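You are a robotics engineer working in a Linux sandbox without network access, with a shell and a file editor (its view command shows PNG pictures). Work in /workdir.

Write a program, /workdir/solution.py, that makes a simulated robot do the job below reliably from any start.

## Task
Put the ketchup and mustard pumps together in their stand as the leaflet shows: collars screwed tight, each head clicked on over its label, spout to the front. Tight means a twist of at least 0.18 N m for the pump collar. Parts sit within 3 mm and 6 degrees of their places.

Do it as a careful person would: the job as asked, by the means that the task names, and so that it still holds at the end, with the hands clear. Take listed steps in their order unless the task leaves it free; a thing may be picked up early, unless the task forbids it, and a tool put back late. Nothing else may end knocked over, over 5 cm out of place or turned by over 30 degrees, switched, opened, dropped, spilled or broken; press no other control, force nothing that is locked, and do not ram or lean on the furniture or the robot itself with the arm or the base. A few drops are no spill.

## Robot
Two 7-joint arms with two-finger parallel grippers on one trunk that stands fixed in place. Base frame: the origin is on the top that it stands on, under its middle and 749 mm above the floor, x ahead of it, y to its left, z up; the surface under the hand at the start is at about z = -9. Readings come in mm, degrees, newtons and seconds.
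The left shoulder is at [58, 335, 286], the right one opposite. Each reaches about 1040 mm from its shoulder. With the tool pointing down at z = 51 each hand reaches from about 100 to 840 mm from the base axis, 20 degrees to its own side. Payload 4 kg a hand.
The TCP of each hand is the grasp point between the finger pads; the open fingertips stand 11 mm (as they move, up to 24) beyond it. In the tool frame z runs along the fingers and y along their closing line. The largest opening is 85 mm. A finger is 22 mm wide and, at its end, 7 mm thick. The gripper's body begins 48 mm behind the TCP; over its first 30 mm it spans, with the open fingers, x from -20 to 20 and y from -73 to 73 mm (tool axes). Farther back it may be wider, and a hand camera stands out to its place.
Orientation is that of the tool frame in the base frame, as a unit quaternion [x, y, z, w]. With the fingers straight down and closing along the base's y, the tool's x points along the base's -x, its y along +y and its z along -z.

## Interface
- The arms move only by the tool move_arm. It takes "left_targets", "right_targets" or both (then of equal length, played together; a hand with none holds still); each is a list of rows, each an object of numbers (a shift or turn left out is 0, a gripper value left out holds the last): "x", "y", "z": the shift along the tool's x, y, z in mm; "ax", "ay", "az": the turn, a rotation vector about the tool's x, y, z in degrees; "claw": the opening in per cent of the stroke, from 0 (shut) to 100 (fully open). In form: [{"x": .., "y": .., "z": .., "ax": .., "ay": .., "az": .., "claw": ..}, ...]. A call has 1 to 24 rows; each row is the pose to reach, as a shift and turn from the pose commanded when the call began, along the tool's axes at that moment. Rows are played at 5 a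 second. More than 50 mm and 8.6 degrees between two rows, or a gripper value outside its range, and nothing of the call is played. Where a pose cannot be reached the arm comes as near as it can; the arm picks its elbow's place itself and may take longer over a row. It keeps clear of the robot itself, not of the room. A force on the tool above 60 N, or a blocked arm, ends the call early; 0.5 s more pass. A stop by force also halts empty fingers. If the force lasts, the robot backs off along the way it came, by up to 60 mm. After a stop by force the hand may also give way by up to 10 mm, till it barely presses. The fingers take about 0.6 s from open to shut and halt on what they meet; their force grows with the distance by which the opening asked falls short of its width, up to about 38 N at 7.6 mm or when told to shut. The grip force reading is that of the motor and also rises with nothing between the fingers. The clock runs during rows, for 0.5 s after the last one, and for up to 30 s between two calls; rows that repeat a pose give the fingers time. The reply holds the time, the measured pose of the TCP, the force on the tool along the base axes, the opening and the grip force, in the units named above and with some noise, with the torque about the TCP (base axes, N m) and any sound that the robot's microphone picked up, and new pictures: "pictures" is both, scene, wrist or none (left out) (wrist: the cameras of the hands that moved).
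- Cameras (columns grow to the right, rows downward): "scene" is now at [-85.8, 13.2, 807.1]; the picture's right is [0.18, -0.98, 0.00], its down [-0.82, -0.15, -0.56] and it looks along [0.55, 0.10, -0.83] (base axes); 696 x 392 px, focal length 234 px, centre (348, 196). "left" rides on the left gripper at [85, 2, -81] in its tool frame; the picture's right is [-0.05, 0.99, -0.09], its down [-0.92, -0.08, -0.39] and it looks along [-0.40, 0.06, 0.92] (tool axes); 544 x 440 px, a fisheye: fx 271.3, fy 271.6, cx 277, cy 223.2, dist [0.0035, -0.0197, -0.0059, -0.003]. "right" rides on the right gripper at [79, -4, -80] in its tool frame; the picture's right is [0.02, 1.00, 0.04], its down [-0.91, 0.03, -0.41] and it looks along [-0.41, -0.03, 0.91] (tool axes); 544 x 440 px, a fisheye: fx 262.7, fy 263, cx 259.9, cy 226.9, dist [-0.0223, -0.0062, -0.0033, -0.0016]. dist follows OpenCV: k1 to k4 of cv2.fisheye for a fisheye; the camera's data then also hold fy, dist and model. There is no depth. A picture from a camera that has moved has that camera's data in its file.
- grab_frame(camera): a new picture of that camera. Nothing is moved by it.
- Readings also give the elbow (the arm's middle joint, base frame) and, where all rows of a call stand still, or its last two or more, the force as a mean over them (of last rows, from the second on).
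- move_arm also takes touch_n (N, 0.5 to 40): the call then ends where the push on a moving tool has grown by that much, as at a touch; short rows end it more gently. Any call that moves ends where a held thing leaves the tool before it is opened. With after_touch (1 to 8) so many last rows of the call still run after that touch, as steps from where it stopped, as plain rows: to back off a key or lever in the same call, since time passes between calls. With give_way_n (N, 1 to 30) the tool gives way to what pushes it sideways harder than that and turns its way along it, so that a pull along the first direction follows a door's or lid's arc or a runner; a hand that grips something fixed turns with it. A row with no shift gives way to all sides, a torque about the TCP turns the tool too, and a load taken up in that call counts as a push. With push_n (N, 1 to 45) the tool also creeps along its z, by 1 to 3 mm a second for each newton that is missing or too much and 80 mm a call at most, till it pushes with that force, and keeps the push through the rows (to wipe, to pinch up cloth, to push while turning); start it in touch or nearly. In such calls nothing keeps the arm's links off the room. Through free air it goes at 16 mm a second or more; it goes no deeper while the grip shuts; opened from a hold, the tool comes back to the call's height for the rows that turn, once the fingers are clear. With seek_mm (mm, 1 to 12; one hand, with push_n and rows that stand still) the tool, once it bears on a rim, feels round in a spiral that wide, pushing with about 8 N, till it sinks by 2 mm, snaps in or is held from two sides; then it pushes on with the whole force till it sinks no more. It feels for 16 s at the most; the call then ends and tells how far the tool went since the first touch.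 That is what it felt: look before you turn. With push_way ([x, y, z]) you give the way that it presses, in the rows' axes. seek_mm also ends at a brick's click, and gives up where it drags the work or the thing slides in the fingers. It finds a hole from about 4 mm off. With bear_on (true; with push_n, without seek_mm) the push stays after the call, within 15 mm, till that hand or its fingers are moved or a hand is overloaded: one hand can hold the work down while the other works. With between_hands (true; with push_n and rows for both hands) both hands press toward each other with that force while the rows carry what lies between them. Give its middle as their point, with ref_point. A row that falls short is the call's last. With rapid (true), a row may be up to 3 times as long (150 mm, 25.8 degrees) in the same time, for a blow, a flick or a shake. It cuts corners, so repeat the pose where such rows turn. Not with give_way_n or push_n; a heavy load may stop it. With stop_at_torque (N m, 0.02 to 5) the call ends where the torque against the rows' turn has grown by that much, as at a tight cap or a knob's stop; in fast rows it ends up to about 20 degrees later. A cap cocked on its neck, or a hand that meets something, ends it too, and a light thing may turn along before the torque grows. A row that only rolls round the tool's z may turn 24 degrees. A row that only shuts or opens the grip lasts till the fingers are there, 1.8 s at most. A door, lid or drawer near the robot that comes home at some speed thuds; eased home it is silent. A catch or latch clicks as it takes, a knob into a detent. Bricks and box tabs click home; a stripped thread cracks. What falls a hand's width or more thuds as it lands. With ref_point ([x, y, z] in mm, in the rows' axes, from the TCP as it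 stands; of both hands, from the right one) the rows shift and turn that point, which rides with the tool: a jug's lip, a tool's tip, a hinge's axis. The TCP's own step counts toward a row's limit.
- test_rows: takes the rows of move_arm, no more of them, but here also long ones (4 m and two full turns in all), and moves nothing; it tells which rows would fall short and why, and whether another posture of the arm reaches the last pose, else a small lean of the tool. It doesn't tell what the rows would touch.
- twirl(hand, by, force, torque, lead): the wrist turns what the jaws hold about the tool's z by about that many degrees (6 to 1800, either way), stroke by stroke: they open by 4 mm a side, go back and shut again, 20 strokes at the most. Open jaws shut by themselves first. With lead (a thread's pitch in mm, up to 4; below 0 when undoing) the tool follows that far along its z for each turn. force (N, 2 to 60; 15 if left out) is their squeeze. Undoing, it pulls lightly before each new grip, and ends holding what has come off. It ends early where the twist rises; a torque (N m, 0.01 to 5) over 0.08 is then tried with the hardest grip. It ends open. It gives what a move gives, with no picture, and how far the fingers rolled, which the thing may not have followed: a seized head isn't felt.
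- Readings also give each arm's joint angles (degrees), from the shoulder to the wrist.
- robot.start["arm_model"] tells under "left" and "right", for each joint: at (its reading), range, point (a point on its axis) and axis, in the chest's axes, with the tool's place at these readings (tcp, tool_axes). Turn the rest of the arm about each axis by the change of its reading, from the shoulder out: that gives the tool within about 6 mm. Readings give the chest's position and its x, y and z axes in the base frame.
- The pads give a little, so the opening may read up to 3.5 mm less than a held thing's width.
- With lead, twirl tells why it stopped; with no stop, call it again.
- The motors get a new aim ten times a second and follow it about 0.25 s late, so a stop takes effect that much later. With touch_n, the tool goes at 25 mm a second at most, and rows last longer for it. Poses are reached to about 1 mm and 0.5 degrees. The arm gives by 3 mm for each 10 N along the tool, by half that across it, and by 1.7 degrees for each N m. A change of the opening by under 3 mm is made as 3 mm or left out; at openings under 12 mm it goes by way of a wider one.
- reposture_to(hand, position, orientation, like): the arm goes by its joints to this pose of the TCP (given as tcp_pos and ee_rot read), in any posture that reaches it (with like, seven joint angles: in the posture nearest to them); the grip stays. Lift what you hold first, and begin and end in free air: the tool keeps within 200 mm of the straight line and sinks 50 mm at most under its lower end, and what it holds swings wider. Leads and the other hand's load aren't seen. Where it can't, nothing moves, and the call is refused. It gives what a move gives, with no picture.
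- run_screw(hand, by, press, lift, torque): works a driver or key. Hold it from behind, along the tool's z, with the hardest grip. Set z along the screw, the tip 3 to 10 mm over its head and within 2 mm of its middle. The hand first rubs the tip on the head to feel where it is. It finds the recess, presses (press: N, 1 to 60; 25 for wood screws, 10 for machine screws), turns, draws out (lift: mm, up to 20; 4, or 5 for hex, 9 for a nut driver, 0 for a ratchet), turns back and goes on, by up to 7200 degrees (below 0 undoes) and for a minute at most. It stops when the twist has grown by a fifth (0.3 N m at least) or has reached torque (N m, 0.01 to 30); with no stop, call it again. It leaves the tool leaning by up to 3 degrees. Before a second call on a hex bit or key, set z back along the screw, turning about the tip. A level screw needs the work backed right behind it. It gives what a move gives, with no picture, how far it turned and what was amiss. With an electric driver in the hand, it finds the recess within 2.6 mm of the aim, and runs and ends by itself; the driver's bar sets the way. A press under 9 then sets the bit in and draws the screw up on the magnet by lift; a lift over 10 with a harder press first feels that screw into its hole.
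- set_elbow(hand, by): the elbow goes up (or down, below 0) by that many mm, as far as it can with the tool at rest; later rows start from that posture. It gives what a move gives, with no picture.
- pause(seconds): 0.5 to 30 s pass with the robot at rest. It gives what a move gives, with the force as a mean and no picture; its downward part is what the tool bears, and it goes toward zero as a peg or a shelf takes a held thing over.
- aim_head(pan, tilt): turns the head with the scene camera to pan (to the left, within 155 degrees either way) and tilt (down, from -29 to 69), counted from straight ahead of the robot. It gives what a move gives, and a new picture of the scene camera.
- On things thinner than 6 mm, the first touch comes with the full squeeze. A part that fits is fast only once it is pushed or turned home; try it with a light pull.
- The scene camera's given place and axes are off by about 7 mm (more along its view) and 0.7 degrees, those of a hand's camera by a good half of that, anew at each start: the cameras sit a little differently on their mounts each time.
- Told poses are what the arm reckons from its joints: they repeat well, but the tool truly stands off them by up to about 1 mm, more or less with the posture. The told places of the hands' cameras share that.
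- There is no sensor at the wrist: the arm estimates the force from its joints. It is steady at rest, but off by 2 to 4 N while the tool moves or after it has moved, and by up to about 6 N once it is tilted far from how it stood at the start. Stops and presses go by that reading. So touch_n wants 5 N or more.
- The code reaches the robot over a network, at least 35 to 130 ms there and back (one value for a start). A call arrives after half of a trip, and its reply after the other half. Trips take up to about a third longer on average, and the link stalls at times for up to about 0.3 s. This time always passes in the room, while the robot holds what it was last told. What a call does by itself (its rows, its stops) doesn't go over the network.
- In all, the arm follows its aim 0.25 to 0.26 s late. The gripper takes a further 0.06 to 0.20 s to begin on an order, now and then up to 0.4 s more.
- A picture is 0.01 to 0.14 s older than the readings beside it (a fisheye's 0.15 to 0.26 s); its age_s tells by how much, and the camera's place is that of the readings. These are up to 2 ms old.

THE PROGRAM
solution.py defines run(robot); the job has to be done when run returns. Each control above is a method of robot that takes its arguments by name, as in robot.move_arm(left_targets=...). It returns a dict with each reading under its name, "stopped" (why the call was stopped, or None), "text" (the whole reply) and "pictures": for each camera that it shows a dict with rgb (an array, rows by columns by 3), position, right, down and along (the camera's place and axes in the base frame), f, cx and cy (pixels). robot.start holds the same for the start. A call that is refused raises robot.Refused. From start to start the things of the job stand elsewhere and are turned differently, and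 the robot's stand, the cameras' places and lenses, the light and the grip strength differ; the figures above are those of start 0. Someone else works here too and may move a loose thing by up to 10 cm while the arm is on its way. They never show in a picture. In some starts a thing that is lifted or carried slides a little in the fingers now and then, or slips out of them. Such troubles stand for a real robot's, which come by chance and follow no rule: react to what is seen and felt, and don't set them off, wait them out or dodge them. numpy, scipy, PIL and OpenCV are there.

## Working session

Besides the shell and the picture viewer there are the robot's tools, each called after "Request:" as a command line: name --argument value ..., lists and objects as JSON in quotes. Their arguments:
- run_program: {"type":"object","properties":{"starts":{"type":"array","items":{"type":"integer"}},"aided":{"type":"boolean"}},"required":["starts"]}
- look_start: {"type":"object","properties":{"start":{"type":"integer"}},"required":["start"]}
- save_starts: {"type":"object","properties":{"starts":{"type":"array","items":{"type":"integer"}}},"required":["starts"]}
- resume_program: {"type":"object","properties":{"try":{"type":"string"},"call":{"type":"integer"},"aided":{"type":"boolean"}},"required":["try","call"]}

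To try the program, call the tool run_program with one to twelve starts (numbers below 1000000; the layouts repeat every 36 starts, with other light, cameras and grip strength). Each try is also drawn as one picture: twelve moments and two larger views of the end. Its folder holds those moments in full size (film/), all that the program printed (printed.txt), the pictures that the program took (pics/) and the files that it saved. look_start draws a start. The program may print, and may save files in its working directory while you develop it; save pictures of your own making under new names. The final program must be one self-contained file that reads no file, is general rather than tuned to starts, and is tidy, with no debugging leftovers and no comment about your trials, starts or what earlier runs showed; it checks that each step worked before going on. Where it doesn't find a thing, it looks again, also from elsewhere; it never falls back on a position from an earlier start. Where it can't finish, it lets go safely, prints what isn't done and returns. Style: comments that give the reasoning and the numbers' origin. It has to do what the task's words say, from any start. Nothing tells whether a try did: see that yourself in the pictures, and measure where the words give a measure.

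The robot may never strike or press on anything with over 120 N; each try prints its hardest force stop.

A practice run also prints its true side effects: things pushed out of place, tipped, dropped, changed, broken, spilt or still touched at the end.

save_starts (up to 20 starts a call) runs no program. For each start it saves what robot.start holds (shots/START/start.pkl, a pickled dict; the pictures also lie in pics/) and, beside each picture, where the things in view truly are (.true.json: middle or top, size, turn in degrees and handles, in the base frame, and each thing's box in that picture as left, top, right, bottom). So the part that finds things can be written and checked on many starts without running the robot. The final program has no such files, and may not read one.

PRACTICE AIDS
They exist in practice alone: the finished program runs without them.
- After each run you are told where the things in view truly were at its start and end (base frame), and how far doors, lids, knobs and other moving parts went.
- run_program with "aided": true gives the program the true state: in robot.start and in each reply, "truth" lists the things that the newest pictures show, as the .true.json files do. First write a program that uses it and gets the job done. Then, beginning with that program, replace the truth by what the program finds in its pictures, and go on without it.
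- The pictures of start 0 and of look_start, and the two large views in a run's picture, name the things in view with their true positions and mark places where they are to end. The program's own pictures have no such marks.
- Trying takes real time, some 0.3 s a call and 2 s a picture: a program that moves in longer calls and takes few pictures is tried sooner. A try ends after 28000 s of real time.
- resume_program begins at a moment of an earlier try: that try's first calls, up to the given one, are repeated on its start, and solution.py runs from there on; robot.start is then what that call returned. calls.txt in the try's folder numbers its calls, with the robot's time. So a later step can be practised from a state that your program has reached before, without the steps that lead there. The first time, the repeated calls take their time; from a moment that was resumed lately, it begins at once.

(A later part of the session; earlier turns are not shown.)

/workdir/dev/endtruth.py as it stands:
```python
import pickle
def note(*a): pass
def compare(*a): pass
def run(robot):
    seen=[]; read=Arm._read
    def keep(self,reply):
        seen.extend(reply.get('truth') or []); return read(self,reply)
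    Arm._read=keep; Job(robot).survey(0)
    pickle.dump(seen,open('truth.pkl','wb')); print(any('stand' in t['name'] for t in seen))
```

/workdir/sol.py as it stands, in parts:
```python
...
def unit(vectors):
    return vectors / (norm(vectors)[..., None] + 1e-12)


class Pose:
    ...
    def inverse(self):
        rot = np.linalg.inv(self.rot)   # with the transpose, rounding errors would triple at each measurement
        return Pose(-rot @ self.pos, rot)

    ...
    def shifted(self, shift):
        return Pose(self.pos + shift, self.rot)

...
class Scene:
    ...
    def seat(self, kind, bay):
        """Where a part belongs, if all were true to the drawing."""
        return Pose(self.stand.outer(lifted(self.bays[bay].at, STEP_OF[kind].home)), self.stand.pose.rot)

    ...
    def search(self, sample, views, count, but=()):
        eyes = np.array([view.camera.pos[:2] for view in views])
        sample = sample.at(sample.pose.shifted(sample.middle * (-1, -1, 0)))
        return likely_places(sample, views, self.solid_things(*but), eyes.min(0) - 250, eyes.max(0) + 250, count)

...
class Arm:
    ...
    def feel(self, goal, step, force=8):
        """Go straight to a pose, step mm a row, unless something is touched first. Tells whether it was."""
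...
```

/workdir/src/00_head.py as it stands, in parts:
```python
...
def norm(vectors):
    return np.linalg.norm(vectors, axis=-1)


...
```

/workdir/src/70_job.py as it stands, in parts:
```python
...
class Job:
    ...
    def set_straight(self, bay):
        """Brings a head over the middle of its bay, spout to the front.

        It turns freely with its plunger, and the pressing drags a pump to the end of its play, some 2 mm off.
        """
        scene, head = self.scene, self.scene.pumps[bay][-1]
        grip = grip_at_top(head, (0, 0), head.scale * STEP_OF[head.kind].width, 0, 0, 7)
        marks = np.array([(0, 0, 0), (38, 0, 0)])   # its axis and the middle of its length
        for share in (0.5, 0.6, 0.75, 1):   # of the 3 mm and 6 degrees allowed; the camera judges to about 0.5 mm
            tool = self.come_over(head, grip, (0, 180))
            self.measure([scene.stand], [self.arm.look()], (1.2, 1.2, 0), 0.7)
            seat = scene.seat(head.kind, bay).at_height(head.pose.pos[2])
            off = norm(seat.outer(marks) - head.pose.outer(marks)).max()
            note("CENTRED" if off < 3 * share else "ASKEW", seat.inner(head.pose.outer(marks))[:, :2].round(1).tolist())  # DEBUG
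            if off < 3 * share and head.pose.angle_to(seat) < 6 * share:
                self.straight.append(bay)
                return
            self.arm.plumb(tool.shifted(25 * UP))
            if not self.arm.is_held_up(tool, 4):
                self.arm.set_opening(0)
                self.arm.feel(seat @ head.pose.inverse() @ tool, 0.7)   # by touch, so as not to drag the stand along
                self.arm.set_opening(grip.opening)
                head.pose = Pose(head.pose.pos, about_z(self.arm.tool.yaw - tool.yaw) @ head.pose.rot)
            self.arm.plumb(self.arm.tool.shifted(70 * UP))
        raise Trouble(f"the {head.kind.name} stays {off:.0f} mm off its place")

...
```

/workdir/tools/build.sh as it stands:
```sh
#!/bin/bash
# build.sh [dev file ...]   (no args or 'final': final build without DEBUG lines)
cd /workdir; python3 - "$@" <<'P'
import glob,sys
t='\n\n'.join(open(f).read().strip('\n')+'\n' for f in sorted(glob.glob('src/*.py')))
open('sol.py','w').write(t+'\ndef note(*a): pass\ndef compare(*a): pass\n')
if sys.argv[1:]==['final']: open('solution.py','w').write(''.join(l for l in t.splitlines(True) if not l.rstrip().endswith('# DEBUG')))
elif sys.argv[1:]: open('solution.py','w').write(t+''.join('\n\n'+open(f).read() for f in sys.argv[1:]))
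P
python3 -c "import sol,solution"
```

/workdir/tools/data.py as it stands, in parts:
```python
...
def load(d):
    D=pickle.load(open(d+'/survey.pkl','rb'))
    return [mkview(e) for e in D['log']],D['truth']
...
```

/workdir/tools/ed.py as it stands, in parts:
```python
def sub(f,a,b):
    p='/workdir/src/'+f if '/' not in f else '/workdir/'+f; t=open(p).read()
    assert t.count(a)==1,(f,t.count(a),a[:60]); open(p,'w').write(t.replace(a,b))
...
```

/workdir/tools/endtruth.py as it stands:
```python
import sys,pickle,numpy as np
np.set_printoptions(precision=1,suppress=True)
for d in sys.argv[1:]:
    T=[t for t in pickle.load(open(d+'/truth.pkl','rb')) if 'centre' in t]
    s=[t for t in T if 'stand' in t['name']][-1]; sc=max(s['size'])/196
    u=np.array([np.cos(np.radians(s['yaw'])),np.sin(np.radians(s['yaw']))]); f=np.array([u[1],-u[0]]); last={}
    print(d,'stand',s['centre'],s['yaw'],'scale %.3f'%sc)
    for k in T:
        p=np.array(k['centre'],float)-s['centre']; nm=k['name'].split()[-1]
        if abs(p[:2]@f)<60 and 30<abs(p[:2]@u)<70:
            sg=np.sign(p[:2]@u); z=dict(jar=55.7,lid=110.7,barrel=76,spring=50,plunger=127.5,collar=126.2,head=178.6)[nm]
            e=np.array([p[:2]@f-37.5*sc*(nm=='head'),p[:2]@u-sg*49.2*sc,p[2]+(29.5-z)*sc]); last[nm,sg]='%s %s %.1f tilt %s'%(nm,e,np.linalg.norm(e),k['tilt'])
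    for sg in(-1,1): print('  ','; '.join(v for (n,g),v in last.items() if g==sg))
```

Request:
resume_program --try "046_start4033" --call 760 --aided true

```text
start 4033: the program ran to its end; ended at 1196 s after 80 calls; force stops 0; side effects: none; picture: runs/047_start4033/film.png
truly, at the start (base frame, mm): sauce jar middle [733.0, -331.0, 50.0], turned 132.0 degrees; pump lid middle [650.0, -268.0, 14.0], turned 122.0 degrees; pump barrel middle [680.0, -12.0, 57.0], turned -133.0 degrees; pump spring middle [656.0, -53.0, 27.0], turned 55.0 degrees; pump plunger middle [739.0, -209.0, 49.0], turned 75.0 degrees; sauce jar middle [215.0, 214.0, 50.0], turned -38.0 degrees; pump lid middle [303.0, 144.0, 14.0], turned -32.0 degrees; pump barrel middle [464.0, 171.0, 57.0], turned 101.0 degrees; pump spring middle [380.0, 105.0, 27.0], turned 44.0 degrees; pump plunger middle [297.0, 255.0, 49.0], turned -20.0 degrees; pump collar middle [757.0, -154.0, 14.0], turned 111.0 degrees; ketchup pump head middle [811.0, -223.0, 19.0], turned 148.0 degrees; pump collar middle [377.0, 280.0, 14.0], turned -11.0 degrees; mustard pump head middle [287.0, 322.0, 19.0], turned 139.0 degrees; mustard pump tray middle [295.0, 227.0, 11.0], turned 139.0 degrees; sauce pump stand middle [457.0, -41.0, 27.0], turned 134.0 degrees
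truly, at the end (base frame, mm): sauce jar middle [492.0, -76.0, 53.0], turned 135.0 degrees; pump lid middle [492.0, -77.0, 109.0], turned 135.0 degrees; pump plunger middle [492.0, -76.0, 126.0], turned 89.0 degrees; sauce jar middle [424.0, -4.0, 53.0], turned -46.0 degrees; pump lid middle [424.0, -5.0, 109.0], turned -46.0 degrees; pump plunger middle [425.0, -4.0, 126.0], turned -35.0 degrees; pump collar middle [492.0, -77.0, 125.0], turned 167.0 degrees; ketchup pump head middle [521.0, -49.0, 178.0], turned 134.0 degrees; pump collar middle [424.0, -5.0, 125.0], turned -71.0 degrees; mustard pump head middle [453.0, 22.0, 178.0], turned 134.0 degrees; sauce pump leaflet middle [461.0, -387.0, 120.0], turned 122.0 degrees; sauce pump stand middle [457.0, -41.0, 27.0], turned 134.0 degrees; ketchup pump tray middle [718.0, -243.0, 11.0], turned 148.0 degrees
True
```

Request:
resume_program --try "046_start5144" --call 714 --aided true

```text
start 5144: the program ran to its end; ended at 1123 s after 80 calls; force stops 0; side effects: none; picture: runs/048_start5144/film.png
truly, at the start (base frame, mm): sauce jar middle [750.0, -320.0, 40.0], turned 130.0 degrees; pump lid middle [577.0, -203.0, 9.0], turned 150.0 degrees; pump barrel middle [646.0, -2.0, 50.0], turned 84.0 degrees; pump spring middle [635.0, -215.0, 25.0], turned -62.0 degrees; pump plunger middle [655.0, -167.0, 43.0], turned -3.0 degrees; sauce jar middle [169.0, 202.0, 44.0], turned -44.0 degrees; pump lid middle [228.0, 147.0, 9.0], turned 136.0 degrees; pump barrel middle [358.0, 199.0, 54.0], turned -81.0 degrees; pump spring middle [438.0, 184.0, 21.0], turned 125.0 degrees; pump plunger middle [280.0, 234.0, 43.0], turned 56.0 degrees; pump collar middle [720.0, -159.0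, 9.0], turned -106.0 degrees; ketchup pump head middle [741.0, -212.0, 14.0], turned 127.0 degrees; pump collar middle [318.0, 270.0, 9.0], turned -113.0 degrees; mustard pump head middle [227.0, 327.0, 8.0], turned -171.0 degrees; sauce pump leaflet middle [401.0, -464.0, 120.0], turned 124.0 degrees; mustard pump tray middle [253.0, 207.0, 6.0], turned 136.0 degrees
truly, at the end (base frame, mm): sauce jar middle [386.0, -5.0, 47.0], turned 132.0 degrees; pump lid middle [447.0, -74.0, 99.0], turned 132.0 degrees; pump plunger middle [447.0, -74.0, 115.0], turned 1.0 degrees; sauce jar middle [447.0, -74.0, 47.0], turned -48.0 degrees; pump lid middle [386.0, -5.0, 99.0], turned 133.0 degrees; pump plunger middle [387.0, -5.0, 115.0], turned 36.0 degrees; pump collar middle [386.0, -5.0, 114.0], turned 86.0 degrees; ketchup pump head middle [474.0, -50.0, 165.0], turned 132.0 degrees; pump collar middle [447.0, -74.0, 114.0], turned -9.0 degrees; mustard pump head middle [413.0, 20.0, 165.0], turned 134.0 degrees; sauce pump stand middle [417.0, -39.0, 21.0], turned 132.0 degrees; sauce pump leaflet middle [401.0, -464.0, 120.0], turned 124.0 degrees; ketchup pump tray middle [653.0, -200.0, 6.0], turned 127.0 degrees
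True
```

```bash
cd /workdir && tools/build.sh final && cmp solution.py solution_044.py && python3 tools/endtruth.py $(dirname $(ls runs/*/truth.pkl))
```

```text
runs/047_start4033 stand [457.0, -41.0, 27.0] 134.0 scale 1.015
   jar [ 0.9  0.5 -0.6] 1.1 tilt 0; lid [ 0.2 -0.3 -0.4] 0.5 tilt 0; plunger [ 0.9  0.5 -0.5] 1.1 tilt 2; barrel [-0.6  0.4 -1.2] 1.4 tilt 0; spring [ 0.9  0.5 -0.8] 1.3 tilt 0; collar [ 0.2 -0.3 -0.2] 0.4 tilt 0; head [ 2.4 -0.3 -0.4] 2.5 tilt 2
   barrel [ 1.3 -1.1 -1.2] 2.1 tilt 0; spring [ 2.7 -1.1 -0.8] 3.0 tilt 0; jar [ 2.  -0.4 -0.6] 2.1 tilt 0; lid [ 1.3 -1.1 -0.4] 1.8 tilt 0; plunger [ 2.7 -1.1 -0.5] 2.9 tilt 1; collar [ 1.3 -1.1 -0.2] 1.7 tilt 0; head [ 2.8 -1.9 -0.4] 3.4 tilt 1
runs/048_start5144 stand [417.0, -39.0, 21.0] 132.0 scale 0.964
   lid [-1.1  1.4 -0.3] 1.8 tilt 0; spring [-1.9  2.   0.2] 2.8 tilt 0; plunger [-1.1  1.4 -0.5] 1.8 tilt 1; jar [-1.1  1.4  0.7] 1.9 tilt 0; barrel [-1.1  1.4 -0.8] 2.0 tilt 0; head [-1.2  1.1  0.2] 1.6 tilt 1; collar [-1.1  1.4 -0.2] 1.8 tilt 0
   jar [-0.3 -1.4  0.7] 1.6 tilt 0; barrel [-0.3 -1.4 -0.8] 1.7 tilt 0; lid [-0.3 -1.4 -0.3] 1.5 tilt 0; spring [ 1.1 -1.4  0.2] 1.8 tilt 0; plunger [ 0.5 -2.1 -0.5] 2.2 tilt 1; collar [-0.3 -1.4 -0.2] 1.5 tilt 0; head [ 0.3 -0.9  0.2] 1.0 tilt 1
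```

```bash
cd /workdir && tail -62 runs/046_start4033/calls.txt | awk '{printf "%s:%s%s ", $1,$2,substr($4,1,1)}'; echo; for f in $(ls runs/046_start4033/pics | grep json | sort -n | tail -12); do echo -n "$f "; python3 -c "
import json;d=json.load(open('runs/046_start4033/pics/$f'));print(d['position'],d['along'])"; done; grep -n "def track" -A32 src/40_scene.py; grep -n "def seat" -A10 src/40_scene.py; cat dev/centre.py
```

```text
699:1042.1t 700:1043.7m 701:1043.8t 702:1044.9m 703:1045.7m 704:1046.5m 705:1046.7t 706:1048.1m 707:1050.1m 708:1051.5m 709:1052.8m 710:1054.4m 711:1054.5t 712:1056.1m 713:1056.2t 714:1057.4m 715:1058.2m 716:1059.0m 717:1059.2t 718:1060.5m 719:1062.5m 720:1064.2m 721:1065.6m 722:1066.8m 723:1066.9t 724:1068.4m 725:1068.5t 726:1069.7m 727:1070.5m 728:1071.3m 729:1071.5t 730:1073.1m 731:1073.9m 732:1074.7m 733:1074.9t 734:1076.3m 735:1078.3m 736:1079.7m 737:1081.0m 738:1082.2m 739:1082.3t 740:1083.9m 741:1084.0t 742:1085.2m 743:1086.0m 744:1086.8m 745:1087.0t 746:1088.3m 747:1090.3m 748:1091.5m 749:1092.9m 750:1094.2m 751:1094.3t 752:1095.8m 753:1095.9t 754:1097.1m 755:1097.9m 756:1098.7m 757:1098.9t 758:1100.3m 759:1100.4t 760:1105.3m 
755_left.json [473.1, 53.0, 346.1] [-0.2324, -0.2719, -0.9338]
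756_left.json [473.1, 53.0, 346.1] [-0.2324, -0.272, -0.9338]
767_left.json [473.5, 52.6, 347.1] [-0.2275, -0.2649, -0.9371]
768_left.json [473.5, 52.6, 347.0] [-0.2276, -0.2648, -0.9371]
780_left.json [474.1, 53.0, 346.3] [-0.231, -0.2683, -0.9352]
781_left.json [474.1, 53.0, 346.3] [-0.2311, -0.2682, -0.9352]
784_left.json [544.8, -18.5, 346.6] [-0.2287, -0.2708, -0.9351]
785_left.json [544.8, -18.5, 346.7] [-0.2285, -0.271, -0.9351]
796_left.json [545.3, -20.0, 346.4] [-0.2357, -0.27, -0.9336]
797_left.json [545.3, -20.0, 346.4] [-0.2356, -0.27, -0.9336]
808_left.json [545.7, -20.3, 346.5] [-0.2348, -0.2686, -0.9342]
809_left.json [545.7, -20.3, 346.6] [-0.2346, -0.2686, -0.9342]
191:    def track(self, things, views, shift, angle, in_hand, free=True):
192-        """Moves things, as one body, to where the views show them. Tells whether they are still near where they were.
193-
194-        Things that aren't free, but held in place by others, are moved only on the strength of a clear view.
195-        """
196-        first, *riders = things
197-        others, angle = self.things(*things) + in_hand, angle * first.turning
198-        fitted, support = fit(first, views, others, shift, angle, riders=riders)
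199-        if free and support < CLEARLY_THERE:    # a long thing that was moved lengthwise still fits in part
200-            farther = fit(first, views, others, np.multiply(shift, (4, 4, 1)), angle * (1, 1, 3), riders=riders)
201-            if farther[1] > max(support + CLEARLY_BETTER, CREDIBLE):
202-                fitted, support = farther
203-        compare(f"x{len(things)} {support:.2f} moved {fitted.middle - first.middle}", fitted)  # DEBUG
204-        if support < (STILL_THERE if free else CLEARLY_THERE):
205-            return False
206-        move_together(things, fitted.pose)
207-        return True
208-
209-    def support(self, thing, views):
210-        """How well a thing still shows where it was; 1 if the views can't tell."""
211-        clear = self.views_of(thing, views)
212-        if len(clear) < min(len(views), 2):
213-            return 1
214-        return fit(thing, clear, self.things(thing), (1, 1, 0.5), (0, 0, 0.5))[1]
215-
216-    def find_stand_again(self, views):
217-        """For a stand that was pushed aside with all in it; that won't have turned its front to the back."""
218-        load, fits = [self.stand, *self.built], []
219-        for guess in self.search(self.stand.at(Pose(self.floor * UP)), views, 5, but=load):
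220-            yaw = self.stand.pose.yaw + wrap(guess.pose.yaw - self.stand.pose.yaw, 180)
221-            stand, *riders = copies = [thing.at(thing.pose) for thing in load]
222-            move_together(copies, Pose(guess.pose.pos, about_z(yaw)))
223-            near = sorted(views, key=lambda view: norm(view.camera.pos - stand.middle))[:4]
39:    def seat(self, kind, bay):
40-        """Where a part belongs, if all were true to the drawing."""
41-        return Pose(self.stand.outer(lifted(self.bays[bay].at, STEP_OF[kind].home)), self.stand.pose.rot)
42-
43-    def next_kinds(self):
44-        """For the bays that the leaflet's present step isn't done for: the kind of part that they need."""
45-        done = min(map(len, self.pumps.values()))
46-        return {bay: bay if step.kinds is HEADS else step.kinds[0]
47-                for bay, pump in self.pumps.items() if len(pump) == done for step in STEPS[done:done + 1]}
48-
49-    def views_of(self, thing, views):

def note(*a): pass
compare=note
np.set_printoptions(suppress=True,precision=1)
def run(robot):
    arm=Arm(robot,'right'); arm.camera_error=Pose([3.2143864066323236, -3.257288980896221, 1.1023997409800013],np.array([[0.9999851751210723, 0.004159710492833997, -0.0035137368561391396], [-0.004162748662812685, 0.9999909678238807, -0.0008577844884064422], [0.0035101369843120126, 0.000872398575254589, 0.9999934589081457]])); arm.white=np.array([198.5, 212.62155151367188, 177.92149353027344],np.float32)
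    F=Pose([398.3,-86.6,-7],about_z(34.2)); sc=.984; bay=F.outer([0,-49.2*sc,0]); top=arm.tool
    T={k:Thing(k,Pose(bay+z*sc*UP,F.rot),sc) for k,z in((JAR,6),(LID,98),(COLLAR,113),(KETCHUP_HEAD,165))}; T[STAND]=Thing(STAND,F,sc)
    def show(tag):
        arm.follow([top]); r=arm.play([arm.tool],pictures='wrist'); v=arm.corrected(View('right',r['pictures']['right'],arm.tool,arm.opening)); o=[]
        for k in r['truth']:
            if 'centre' in k and norm((np.array(k['centre'])-bay)[:2])<42 and k['name'].split()[-1] in('jar','lid','head'): o.append('%s %s t%d'%(k['name'].split()[-1],(F.inner(k['centre'])-F.inner(bay)-[37.5*sc*('head' in k['name']),0,0])[:2],k['tilt']))
        for k in (STAND,LID,KETCHUP_HEAD):
            t,s=fit(T[k],[v],[x for x in T.values() if x is not T[k]],(1.5,1.5,0),(0,0,1)); o.append('seen %s %s'%(k.name[:3],T[k].pose.inner(t.pose.pos)[:2]))
        print(tag,' '.join(o))
    show('before')
    for d in ((-2,0),(-2,0),(-2,0),(2,0),(2,0),(-2,1.5),(0,-1.5),(-1,0)):
        arm.set_opening(48.5); v=arm.look(); h=fit(T[KETCHUP_HEAD],[v],[],(1.5,1.5,0),(0,0,1))[0]; g=Pose(h.pose.pos,top.rot)
        arm.plumb(g.at_height(212)); arm.feel(g.at_height(188),4); arm.set_opening(0); p0=arm.tool.pos
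        arm.follow([arm.tool.shifted(F.rot@[*d,0])]); p1=arm.tool.pos; arm.set_opening(48.5); arm.plumb(arm.tool.shifted(40*UP)); show('%s went %s'%(d,((p1-p0)@F.rot)[:2]))
```

```bash
cd /workdir && cat src/30_fit.py; grep -n "STAND" -B1 -A12 src/25_things.py | head -90; grep -h -E "CENTRED|ASKEW" runs/045_*/log.txt runs/041_*/log.txt | wc -l; python3 tools/final_off.py 045 041 035 -v | cut -c1-170
```

```text
# ---------------------------------------------------------------- laying a shape onto pictures

class EdgeSearch:
    """What the pictures show across a thing's edges.

    For each edge point: peaks says how much like an edge of this thing the picture is at each of
    the steps (pixels outward), and slopes by how many pixels the point moves outward when the
    thing shifts (3), turns (3) and grows (1, per cent) in the given frame.
    """

    def __init__(self, things, views, others, frame, reach):
        self.steps = np.arange(-reach, reach + 0.1, 0.5)
        found = [self._search(thing, view, [other for other in (*things, *others) if other is not thing], frame)
                 for thing in things for view in views]
        self.slopes, self.weights, self.usual, self.peaks, self.places = map(np.concatenate, zip(*found))

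    def _search(self, thing, view, others, frame):
        points, tangents, inward = thing.edges(view.camera.pos, others)
        shown = view.shows(view.pixels(points), 2)
        points, tangents, inward = points[shown], tangents[shown], inward[shown]
        self.group = np.r_[getattr(self, "group", []), thing.group[shown]]  # DEBUG
        if not len(points):
            return np.zeros((0, 7)), *np.zeros((2, 0)), *np.zeros((2, 0, len(self.steps)))
        pixels = view.pixels(points)
        lens = (view.pixels(points[:, None] + 0.1 * np.eye(3)) - pixels[:, None]) / 0.1
        along = np.einsum("ni,nij->nj", tangents, lens)
        across = unit(along)[:, ::-1] * [1, -1]
        across *= np.where(np.einsum("ni,nij,nj->n", inward, lens, across) > 0, -1, 1)[:, None]
        pull, lever = np.einsum("nij,nj->ni", lens, across) @ frame.rot, frame.inner(points)
        growth = (pull * (lever - frame.inner(thing.pose.pos))).sum(1) / 100
        slopes = np.c_[pull, np.radians(np.cross(lever, pull)), growth]
        # An edge seen end on, or from far, gives fewer independent pixels than it has points.
        weights = np.minimum(norm(along) * EDGE_STEP / 3, 1.5)

        line = pixels[:, None] + self.steps[:, None] * across[:, None]
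        before, middle, after = (view.colours(line + side * unit(along)[:, None]) for side in (-1, 0, 1))
        if thing.ribbed:
            before = middle = after = view.ribs(line, thing.pose.rot[:, 2] @ lens[:, None] * COIL_PITCH)
        colours = ndimage.gaussian_filter1d((before + middle + after) / 3, 1.0, axis=1)
        rise = norm(np.gradient(colours, 0.5, axis=1))
        lengthwise = ndimage.gaussian_filter1d(norm(after - before) / 2, 1.0, axis=1)
        # Contrast counts against the brightness there, so that black on dark teal has its say.
        contrast = np.maximum(rise - lengthwise, 0) / (colours.max(-1) + 0.3)
        inside = 0.4 + 0.6 * np.roll(thing.kind.tone(colours), 3, axis=1)
        if thing.ribbed:    # stripes within, and none without
            within, without = (np.roll(colours.max(-1), steps, axis=1) for steps in (3, -4))
            inside = ramp(within / (without + 0.03), 1, 2.5)
        lower, upper = np.roll(rise, 1, axis=1), np.roll(rise, -1, axis=1)
        is_peak = (rise > lower) & (rise >= upper) & view.shows(line, 2) & (abs(self.steps) < self.steps[-1] - 1)
        peaks = is_peak * contrast / (contrast + 0.04) * inside
        places = self.steps + 0.25 * is_peak * (upper - lower) / np.maximum(2 * rise - lower - upper, 1e-9)
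        return slopes, weights, np.full(len(points), thing.kind.distinct), peaks, places

    def likeness(self, play):
        """peaks, each widened by play pixels."""
        offsets = np.arange(-int(2 * play), int(2 * play) + 1) / 2
        return ndimage.grey_dilation(self.peaks, structure=-(offsets[None] / play) ** 2, mode="constant")

    def best_change(self, spread):
        """The change that most edges speak for: random tries within the spread, drawn ever closer round the best."""
        dice = np.random.default_rng(0)
        tries = dice.normal(size=(1200, 7)) * np.linspace(0, 1.6, 1200)[:, None] ** 0.5
        for play, scatter in ((4, 0.3), (3, 0.15), (2, 0.07), (1.5, 0)):
            columns = np.clip(np.rint(2 * (self.slopes @ (tries * spread).T - self.steps[0])), 0, len(self.steps) - 1)
            votes = self.weights @ np.take_along_axis(self.likeness(play), columns.astype(int), 1)
            best = tries[np.argsort((tries[:, spread > 0] ** 2).sum(1) / 2 - votes)[:20]]
            tries = np.repeat(best, 20, 0) + scatter * dice.normal(size=(400, 7))
        return best[0] * spread

    def nearest_peaks(self, change):
        misses = self.places - (self.slopes @ change)[:, None]
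        worth = self.peaks * np.exp(-(misses / 1.3) ** 2)
        chosen = np.arange(len(worth)), worth.argmax(1)
        return misses[chosen], worth[chosen]

    def refine(self, change, spread, so_far):
        """Least squares on the nearest peaks. A point counts as good to a pixel only, as neighbours err alike."""
        slopes, held = self.slopes * spread, np.where(spread > 0, spread, 1)
        for _ in range(4):
            misses, worth = self.nearest_peaks(change)
            weighted = slopes.T * self.weights * worth
            change = change + spread * np.linalg.solve(weighted @ slopes + np.eye(7),
                                                       weighted @ misses - (so_far + change) / held)
        return change

    def support(self, change):
        """The share of the expected edges that the pictures show, against the usual share."""
        return self.weights @ (self.nearest_peaks(change)[1] / self.usual) / (self.weights.sum() + 5)


def fit(thing, views, others, shift, angle=(0, 0, 0), size=0, frame=None, riders=()):
    """The thing moved to where its edges lie best on the pictures, and its support there (about 1 if it is real).

    shift, angle and size (per cent) say how far it may be off, as one standard deviation, in the
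    given frame or else about its own middle. Riders move with the thing, and their edges count too.
    """
    frame = frame or Pose(thing.middle, about_z(heading(thing.pose.rot[:, 1]) - 90))
    spread, so_far = np.array([*shift, *angle, size], float), np.zeros(7)
    for reach in (24, 5, 5):
        search = EdgeSearch([thing, *riders], views, others, frame, reach)
        change = search.refine(search.best_change(spread) if reach > 5 else np.zeros(7), spread, so_far)
        move = frame @ Pose(change[:3], turn(change[3:6])) @ frame.inverse()
        thing = Thing(thing.kind, move @ thing.pose, thing.scale * (1 + change[6] / 100))
        riders = [rider.at(move @ rider.pose) for rider in riders]
        frame, so_far = frame.shifted(frame.rot @ change[:3]), so_far + change
    return thing, search.support(change)
32-BAYS = [Outline(120, 59.2, 2, at=(0, side * 49.2)) for side in (1, -1)]
33:STAND = Kind("stand", [Prism(Outline(141.5, 195), 0, 57), Prism(Outline(137, 190.5), 57, 59, *BAYS)],
34-             STEEL, 0.6, [58], 180)
35-JAR = Kind("jar", [Prism(Outline(118, 57, 5), 2.4, 98, Outline(112, 51, 2))], WHITE, 0.6, [97], 180)
36-LID = Kind("lid", [Prism(Outline(119.8, 58.8), 6.2, 9.2), tube(36.2, 9.8, 25.7, 27.8)], DARK, 0.55, [8, 25], 180,
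37-           bulk=[Prism(Outline(110, 49), 0, 6)])
38-BARREL = Kind("barrel", [tube(25.5, 1, 108), tube(33, 108, 120, 21.8)], STEEL, 0.4, [119])
39-SPRING = Kind("spring", [tube(17.3, 0.5, 58.5)], COILS, 0.4, [25, 40, 55])
40-COIL_PITCH = 7.5    # mm from one of its eight turns to the next
41-PLUNGER = Kind("plunger", [tube(19.8, 1, 11.8), tube(12, 11.8, 85), tube(9.3, 85, 95.7)], WHITE, 0.5, [35, 55, 75, 94])
42-COLLAR = Kind("collar", [tube(45, 1, 25.8, 12.5)], DARK, 0.55, [25])
43-MUSTARD_HEAD, KETCHUP_HEAD = HEADS = pump_head("mustard head", YELLOW), pump_head("ketchup head", RED)
44-TRAY = Kind("tray", [Prism(Outline(274, 215, 10), 1, 8, Outline(265, 206, 6))], TEAL, 0.5, [7], 180)
45-TRAY_FLOOR = 4      # mm over the table
--
79-])
80:STEPS = [Step([JAR], STAND, 6, 9, 59, 59, 57, 28),
81-         Step([LID], JAR, 98, 3, 104, 107, 36, 13.5),
82-         Step([BARREL], LID, 15, 4, 123.5, 123.5, 33, 13),
83-         Step([SPRING], BARREL, 20, 4, 135, 135, 18, 14),
84-         Step([PLUNGER], BARREL, 79, 6, 135, 135, 12, 30),
85-         Step([COLLAR], PLUNGER, 119, 3, 175, 107, 45, 17),
86-         Step(HEADS, PLUNGER, 165, 7.5, 175, 139, 35, 18)]
87-STEP_OF = {kind: step for step in STEPS for kind in step.kinds}
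88-
89-
90-class Thing:
91-    """One thing of a kind, where it is and how large."""
92-
65
45_start3015 sc 0.991 stand moved [0. 0.] 0.0 heads [array([1.3, 0.3, 2. , 0. ]), array([1.5, 0.1, 2. , 0. ])] [35.0, 109.0, 27.0]
45_start3301 sc 1.012 stand moved [0. 0.] 0.0 heads [array([1.7, 2.1, 2. , 0. ]), array([-0.6, -0.4,  1. ,  0. ])] [36.0, 111.0, 28.0]
45_start3408 sc 1.009 stand moved [0. 0.] 0.0 heads [array([-1. ,  1.8,  2. ,  0. ]), array([0.3, 0.5, 2. , 0. ])] [36.0, 111.0, 28.0]
45_start3519 sc 0.991 stand moved [0. 0.] 0.0 heads [array([0.3, 1.2, 2. , 0. ]), array([1.5, 0.1, 1. , 0. ])] [35.0, 109.0, 27.0]
45_start3622 sc 1.003 stand moved [0. 0.] 0.0 heads [array([-0.2,  0.9,  1. , -1. ]), array([ 0.8, -0.6,  3. ,  0. ])] [35.0, 110.0, 28.0]
45_start3733 sc 1.012 stand moved [0. 0.] 0.0 heads [array([0.8, 0.1, 2. , 0. ]), array([0.3, 1.6, 1. , 0. ])] [36.0, 111.0, 28.0]
041_start100 sc 0.987 stand moved [0. 0.] 0.0 heads [array([0.2, 1.2, 2. , 0. ]), array([ 1.3, -1.3,  0. ,  0. ])] [35.0, 108.0, 27.0]
41_start1017 sc 0.952 stand moved [0. 0.] 0.0 heads [array([0.3, 0.8, 1. , 0. ]), array([ 0.3, -0.8,  2. ,  0. ])] [34.0, 105.0, 26.0]
41_start1022 sc 0.943 stand moved [0. 0.] 0.0 heads [array([ 1. , -0.1,  1. ,  0. ]), array([ 0.8, -0.4,  1. ,  0. ])] [33.0, 103.0, 26.0]
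41_start1033 sc 1.012 stand moved [0. 0.] 0.0 heads [array([0.7, 2.1, 2. , 0. ]), array([1.3, 0.6, 1. , 0. ])] [36.0, 111.0, 28.0]
41_start1061 sc 0.968 stand moved [0. 0.] 0.0 heads [array([-0.3,  1.6,  1. ,  0. ]), array([ 0.7, -0.6,  2. , -1. ])] [34.0, 106.0, 27.0]
41_start1065 sc 0.984 stand moved [0. 0.] 0.0 heads [array([1.9, 0.5, 2. , 0. ]), array([1.1, 0.8, 1. , 0. ])] [35.0, 108.0, 27.0]
41_start1092 sc 1.019 stand moved [0. 0.] 0.0 heads [array([ 0.5, -0.1,  1. , -1. ]), array([ 1.5, -2. ,  3. , -1. ])] [36.0, 111.0, 28.0]
41_start1095 sc 0.984 stand moved [0. 0.] 0.0 heads [array([0.6, 1. , 2. , 0. ]), array([-0.8,  0.4,  1. ,  0. ])] [35.0, 108.0, 27.0]
035_start165 sc 0.984 stand moved [0. 0.] 0.0 heads [array([1.1, 1.1, 2. , 1. ]), array([1.1, 0.8, 2. , 0. ])] [35.0, 108.0, 27.0]
035_start223 sc 0.945 stand moved [0. 0.] 0.0 heads [array([0.4, 2.2, 1. , 0. ]), array([ 0.5,  0.6,  1. , -1. ])] [33.0, 104.0, 26.0]
/035_start66 sc 0.952 stand moved [0. 0.] 0.0 heads [array([-0.2,  0.1,  1. ,  0. ]), array([1.7, 0.5, 2. , 0. ])] [34.0, 105.0, 26.0]
/035_start67 sc 0.943 stand moved [1. 0.] 0.0 heads [array([-1. ,  0.6,  2. , -1. ]), array([0.3, 0.8, 1. , 2. ])] [33.0, 103.0, 26.0]
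/035_start70 sc 0.996 stand moved [0. 0.] 0.0 heads [array([0.5, 1. , 1. , 1. ]), array([-0.1, -0.7,  2. ,  0. ])] [35.0, 109.0, 27.0]
/035_start71 sc 0.949 stand moved [0. 0.] 0.0 heads [array([1.2, 1.5, 1. , 1. ]), array([0.5, 0.7, 2. , 1. ])] [34.0, 104.0, 26.0]
/035_start98 sc 0.971 stand moved [0. 0.] 0.0 heads [array([ 0.3, -0. ,  2. ,  0. ]), array([-0.1,  0.2,  2. , -1. ])] [34.0, 107.0, 27.0]
        forward lateral outward z tilt yaw
jar      42 mean [-0.2  0.2 -0.3 55.9  0.   0.2] sd [0.6 0.6 0.5 0.4 0.  0.4] r max 1.7, >3: 0
lid      42 mean [ -0.9   0.4  -0.3 110.9   0.    0.3] sd [0.7 0.7 0.7 0.5 0.  0.5] r max 2.4, >3: 0
barrel   42 mean [-0.8  0.5 -0.5 75.5  0.  11.7] sd [ 0.9  0.8  0.8  0.5  0.  42.3] r max 2.9, >3: 0
spring   42 mean [ -0.6   0.4  -0.5  49.9   0.  -14. ] sd [ 1.2  1.1  1.   0.5  0.  43.5] r max 3.3, >3: 2
plunger  42 mean [ -0.2   0.5  -0.5 127.7   1.2 -13. ] sd [ 0.6  0.8  0.8  0.4  0.5 52.1] r max 1.9, >3: 0
collar   42 mean [ -0.9   0.4  -0.3 126.3   0.  -33.2] sd [ 0.7  0.7  0.7  0.5  0.  39.5] r max 2.4, >3: 0
head     42 mean [  0.6   0.5  -0.5 178.7   1.6  -0. ] sd [0.7 0.9 0.9 0.6 0.6 0.6] r max 2.8, >3: 0
```

```bash
cd /workdir && for d in runs/045_* runs/041_* runs/035_*; do echo -n "${d#runs/} "; grep -h -E "CENTRED|ASKEW" $d/log.txt | sed -E 's/ *ASKEW/A/; s/ *CENTRED(.*)/C\1 |/; s/[][ ]//g' | awk -F, '{printf "%s,%s%s ", $1,$2,($4~/\|/?" |":"")}'; echo; done; grep -l "went" runs/*/printed.txt | head; for f in $(grep -l "went" runs/03*/printed.txt); do cat $f | cut -c1-200; done
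```

```text
045_start3015 A1.7,-0.7 C1.8,0.1 | A2.2,0.5 A1.9,0.4 C0.9,-0.3 | 
045_start3301 A2.5,1.6 C0.3,-0.3 | A3.2,0.6 A2.2,0.6 C1.2,0.5 | 
045_start3408 A2.1,0.4 C1.0,1.0 | A1.7,-1.1 C0.5,0.4 | 
045_start3519 A2.2,-0.0 A2.3,-0.2 C1.5,0.0 | A2.3,-1.1 A2.0,-1.0 C1.0,0.2 | 
045_start3622 A3.6,0.8 A1.8,-0.1 C1.8,-0.2 | A3.3,-1.8 C1.0,0.1 | 
045_start3733 A2.9,-0.0 C0.2,0.8 | A2.1,-0.5 C-0.1,-1.1 | 
041_start100 A2.8,-0.4 C1.7,-0.4 | A2.7,-0.4 A2.3,-0.1 C1.1,0.4 | 
041_start1017 A2.3,-0.8 C0.9,-0.5 | A1.6,-1.0 C1.2,-0.4 | 
041_start1022 A1.6,0.7 C0.9,-0.3 | A2.5,0.4 C1.2,0.3 | 
041_start1033 A2.8,0.2 C1.5,0.0 | A3.1,0.6 A1.7,0.7 C1.2,0.6 | 
041_start1061 A4.0,1.4 C1.5,0.8 | A3.1,-0.1 C1.2,0.7 | 
041_start1065 A2.7,0.1 C1.5,0.7 | A2.8,-0.2 C1.4,-0.2 | 
041_start1092 A2.7,0.1 A2.8,0.0 C1.5,-1.1 | A2.1,-0.2 C1.3,0.0 | 
041_start1095 A2.3,0.2 A2.4,0.2 C0.4,1.2 | A2.3,1.2 C1.2,0.2 | 
035_start100 
035_start165 A2.8,0.4 C1.5,0.1 | A2.9,-0.5 C0.7,-0.7 | 
035_start223 A2.0,0.1 C0.3,0.7 | A2.0,-1.2 C0.2,0.3 | 
035_start66 A2.2,-0.1 C1.5,0.4 | A2.4,-1.6 C-0.3,0.2 | 
035_start67 C0.9,0.0 | A1.8,0.3 C0.5,-0.8 | 
035_start70 A3.2,-0.1 A2.2,0.1 C1.2,-0.4 | A3.4,0.2 C1.2,0.4 | 
035_start71 A2.3,0.4 C0.8,0.3 | A2.5,-0.0 C0.6,-0.1 | 
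035_start98 A1.8,0.6 C0.5,0.8 | A1.6,0.8 A1.5,1.1 C0.5,0.2 | 
runs/033_start93/printed.txt
runs/034_start93/printed.txt
before jar [0.8 0.3] t0 lid [0.8 0.3] t0 head [1.9 1. ] t0 seen sta [-0.6 -0.1] seen lid [ 1.2 -0.2] seen ket [ 2.3 -0.2]
28 (-2.5, 0) went [-2.3  0.1] jar [0.8 0.3] t0 lid [0.8 0.3] t0 head [1.9 1. ] t1 seen sta [-0.8 -0.2] seen lid [ 0.9 -0.3] seen ket [ 2.2 -0. ]
28 (-2.5, 0) went [-1.8 -0.6] jar [0.8 0.3] t0 lid [0.8 0.3] t0 head [1.9 1. ] t0 seen sta [-0.6 -0.2] seen lid [ 1.1 -0.3] seen ket [ 1.8 -0.5]
28 (2, 0) went [ 1.6 -0.2] jar [0.8 0.3] t0 lid [0.8 0.3] t0 head [2.7 0.5] t1 seen sta [-0.5 -0.2] seen lid [ 1.4 -0.5] seen ket [ 2.6 -0.6]
12 (-3, 0) went [-2.7  0.5] jar [0.8 0.3] t0 lid [0.8 0.3] t0 head [2.7 0.5] t1 seen sta [-0.6  0.1] seen lid [ 1.1 -0.3] seen ket [ 2.3 -0.4]
12 (-3, 0) went [-3.  -0.5] jar [ 0.2 -0.6] t0 lid [0.8 0.3] t0 head [2.7 0.5] t1 seen sta [-0.8 -0.1] seen lid [ 1.  -0.5] seen ket [ 2.3 -0.6]
28 (-1, 1.5) went [-0.9  1.2] jar [0.8 0.3] t0 lid [0.8 0.3] t0 head [1.9 1. ] t0 seen sta [-0.6 -0. ] seen lid [ 1.2 -0.4] seen ket [ 2.1 -0.5]
28 (-1, -2) went [-1.  -1.6] jar [ 0.2 -0.6] t0 lid [ 1.6 -0.3] t0 head [2.7 0.5] t1 seen sta [-0.6  0. ] seen lid [ 1.3 -0.7] seen ket [ 2.1 -0.8]
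before jar [0.8 0.3] t0 lid [0.8 0.3] t0 head [1.9 1. ] t0 seen sta [-0.6 -0. ] seen lid [ 1.3 -0.1] seen ket [ 2.4 -0.1]
(-2, 0) went [-1.1 -0.1] jar [0.8 0.3] t0 lid [-0.1  0.8] t0 head [0.5 0.8] t0 seen sta [-0.7 -0. ] seen lid [-0.2 -0.1] seen ket [ 1.  -0.1]
(-2, 0) went [-1.5  0.1] jar [0.8 0.3] t0 lid [-0.1  0.8] t0 head [1.  1.6] t1 seen sta [-0.5 -0.1] seen lid [-0.  -0.2] seen ket [ 1.4 -0.1]
(-2, 0) went [-1.8  0. ] jar [0.8 0.3] t0 lid [-0.6 -0. ] t0 head [0.5 0.8] t2 seen sta [-0.8 -0.1] seen lid [-0.4 -0.3] seen ket [ 1.  -0.6]
(2, 0) went [1.8 0.3] jar [0.8 0.3] t0 lid [0.8 0.3] t0 head [2.7 0.5] t2 seen sta [-0.7  0. ] seen lid [ 1.2 -0.1] seen ket [ 2.5 -0.2]
(2, 0) went [1.  0.2] jar [0.8 0.3] t0 lid [0.8 0.3] t0 head [1.9 1. ] t1 seen sta [-0.9  0.2] seen lid [0.2 0.1] seen ket [ 1.4 -0.1]
(-2, 1.5) went [-1.3  1.6] jar [-0.1  0.8] t0 lid [-0.1  0.8] t0 head [1.  1.6] t2 seen sta [-0.8 -0.1] seen lid [-0.5  0.4] seen ket [0.8 0.5]
(0, -1.5) went [-0.1 -1.2] jar [0.8 0.3] t0 lid [-0.1  0.8] t0 head [0.5 0.8] t2 seen sta [-0.4 -0.1] seen lid [ 0.  -0.1] seen ket [ 1.5 -0.4]
(-1, 0) went [-0.4 -0.6] jar [0.8 0.3] t0 lid [-0.6 -0. ] t0 head [0.5 0.8] t2 seen sta [-0.5  0.1] seen lid [-0.3 -0.2] seen ket [ 1.  -0.5]
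```

```bash
cd /workdir && python3 - <<'EOF'
import glob,re,numpy as np,json
rows=[]
for d in sorted(glob.glob('runs/045_*')+glob.glob('runs/041_*')+glob.glob('runs/035_*')):
    L=open(d+'/log.txt').read().splitlines()
    idx=[i for i,l in enumerate(L) if re.search('CENTRED|ASKEW',l)]
    for a,b in zip(idx,idx[1:]):
        if 'ASKEW' not in L[a]: continue
        e0,e1=(np.array(json.loads(L[i].split(None,1)[1]))[0] for i in (a,b))
        mv=[l for l in L[a:b] if re.match(r'\d+ ',l)]
        P=[np.array(json.loads(re.search(r'(\[[^]]*\]) w',l).group(1))) for l in mv]; W=[float(re.search(r' w ([\d.-]+)',l).group(1)) for l in mv]
        F=[np.array(json.loads(re.search(r'F (\[[^]]*\])',l).group(1))) for l in mv]
        k=[i for i,w in enumerate(W) if w<40]
        if len(k)<2: continue
        rows.append((np.linalg.norm(e0)-np.linalg.norm(e1),'%s e %s -> %s  went %.1f  dF %.1f stopped %s'%(d[5:],e0,e1,np.linalg.norm((P[k[1]]-P[k[0]])[:2]),np.linalg.norm((F[k[1]]-F[k[0]])[:2]),'stopped' in mv[k[1]])))
rows.sort(); print(len(rows),'rounds; stopped:',sum('True' in r for _,r in rows))
for g,r in rows[:16]+rows[-5:]: print('%.1f'%g,r)
EOF
grep -n "def unit" -A4 src/00_head.py
```

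```text
52 rounds; stopped: 0
-0.1 045_start3519 e [ 2.2 -0. ] -> [ 2.3 -0.2]  went 1.2  dF 1.3 stopped False
-0.1 041_start1095 e [2.3 0.2] -> [2.4 0.2]  went 0.8  dF 0.3 stopped False
-0.1 041_start1092 e [2.7 0.1] -> [2.8 0. ]  went 1.1  dF 1.0 stopped False
-0.1 035_start98 e [1.6 0.8] -> [1.5 1.1]  went 1.2  dF 2.3 stopped False
-0.0 045_start3622 e [ 1.8 -0.1] -> [ 1.8 -0.2]  went 0.9  dF 2.4 stopped False
0.0 045_start3015 e [ 1.7 -0.7] -> [1.8 0.1]  went 1.7  dF 1.3 stopped False
0.3 045_start3519 e [ 2.3 -1.1] -> [ 2. -1.]  went 1.3  dF 1.9 stopped False
0.3 045_start3015 e [2.2 0.5] -> [1.9 0.4]  went 0.8  dF 1.3 stopped False
0.4 041_start100 e [ 2.7 -0.4] -> [ 2.3 -0.1]  went 2.2  dF 1.4 stopped False
0.5 041_start1033 e [1.7 0.7] -> [1.2 0.6]  went 1.4  dF 1.2 stopped False
0.6 041_start1017 e [ 1.6 -1. ] -> [ 1.2 -0.4]  went 2.3  dF 2.1 stopped False
0.6 035_start66 e [ 2.2 -0.1] -> [1.5 0.4]  went 2.4  dF 0.5 stopped False
0.7 045_start3408 e [2.1 0.4] -> [1. 1.]  went 1.8  dF 1.4 stopped False
0.8 041_start1022 e [1.6 0.7] -> [ 0.9 -0.3]  went 1.4  dF 2.7 stopped False
0.8 045_start3519 e [ 2.3 -0.2] -> [1.5 0. ]  went 1.2  dF 1.3 stopped False
0.8 041_start1092 e [ 2.1 -0.2] -> [1.3 0. ]  went 1.5  dF 1.8 stopped False
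2.1 035_start70 e [3.4 0.2] -> [1.2 0.4]  went 2.8  dF 0.6 stopped False
2.5 035_start66 e [ 2.4 -1.6] -> [-0.3  0.2]  went 3.0  dF 1.9 stopped False
2.5 041_start1061 e [4.  1.4] -> [1.5 0.8]  went 3.8  dF 3.5 stopped False
2.5 045_start3301 e [2.5 1.6] -> [ 0.3 -0.3]  went 3.4  dF 2.8 stopped False
2.8 045_start3622 e [ 3.3 -1.8] -> [1.  0.1]  went 3.2  dF 0.2 stopped False
63:def unit(vectors):
64-    return vectors / (norm(vectors)[..., None] + 1e-12)
65-
66-
67-class Pose:
```

```bash
cd /workdir && python3 - <<'EOF'
import sys; sys.path.insert(0,'tools')
from ed import sub
f='src/70_job.py'
sub(f,'''        for share in (0.5, 0.6, 0.75, 1):   # of the 3 mm and 6 degrees allowed; the camera judges to about 0.5 mm
''','''        # share: of the 3 mm and 6 degrees allowed; the camera judges to about 0.5 mm.
        # beyond: the arm may end 1 mm short of so small a move, so later tries aim past the place.
        for share, beyond in ((0.5, 0), (0.55, 0.7), (0.6, 1), (0.6, 1.3), (0.7, 1.5), (0.85, 1.5)):
''')
sub(f,'''                self.arm.feel(seat @ head.pose.inverse() @ tool, 0.7)   # by touch, so as not to drag the stand along
''','''                goal = seat.shifted(beyond * unit(seat.pos - head.pose.pos))
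                self.arm.feel(goal @ head.pose.inverse() @ tool, 0.7)   # by touch, so as not to drag the stand along
''')
EOF
tools/build.sh dev/log.py
```

```text
(no output)
```

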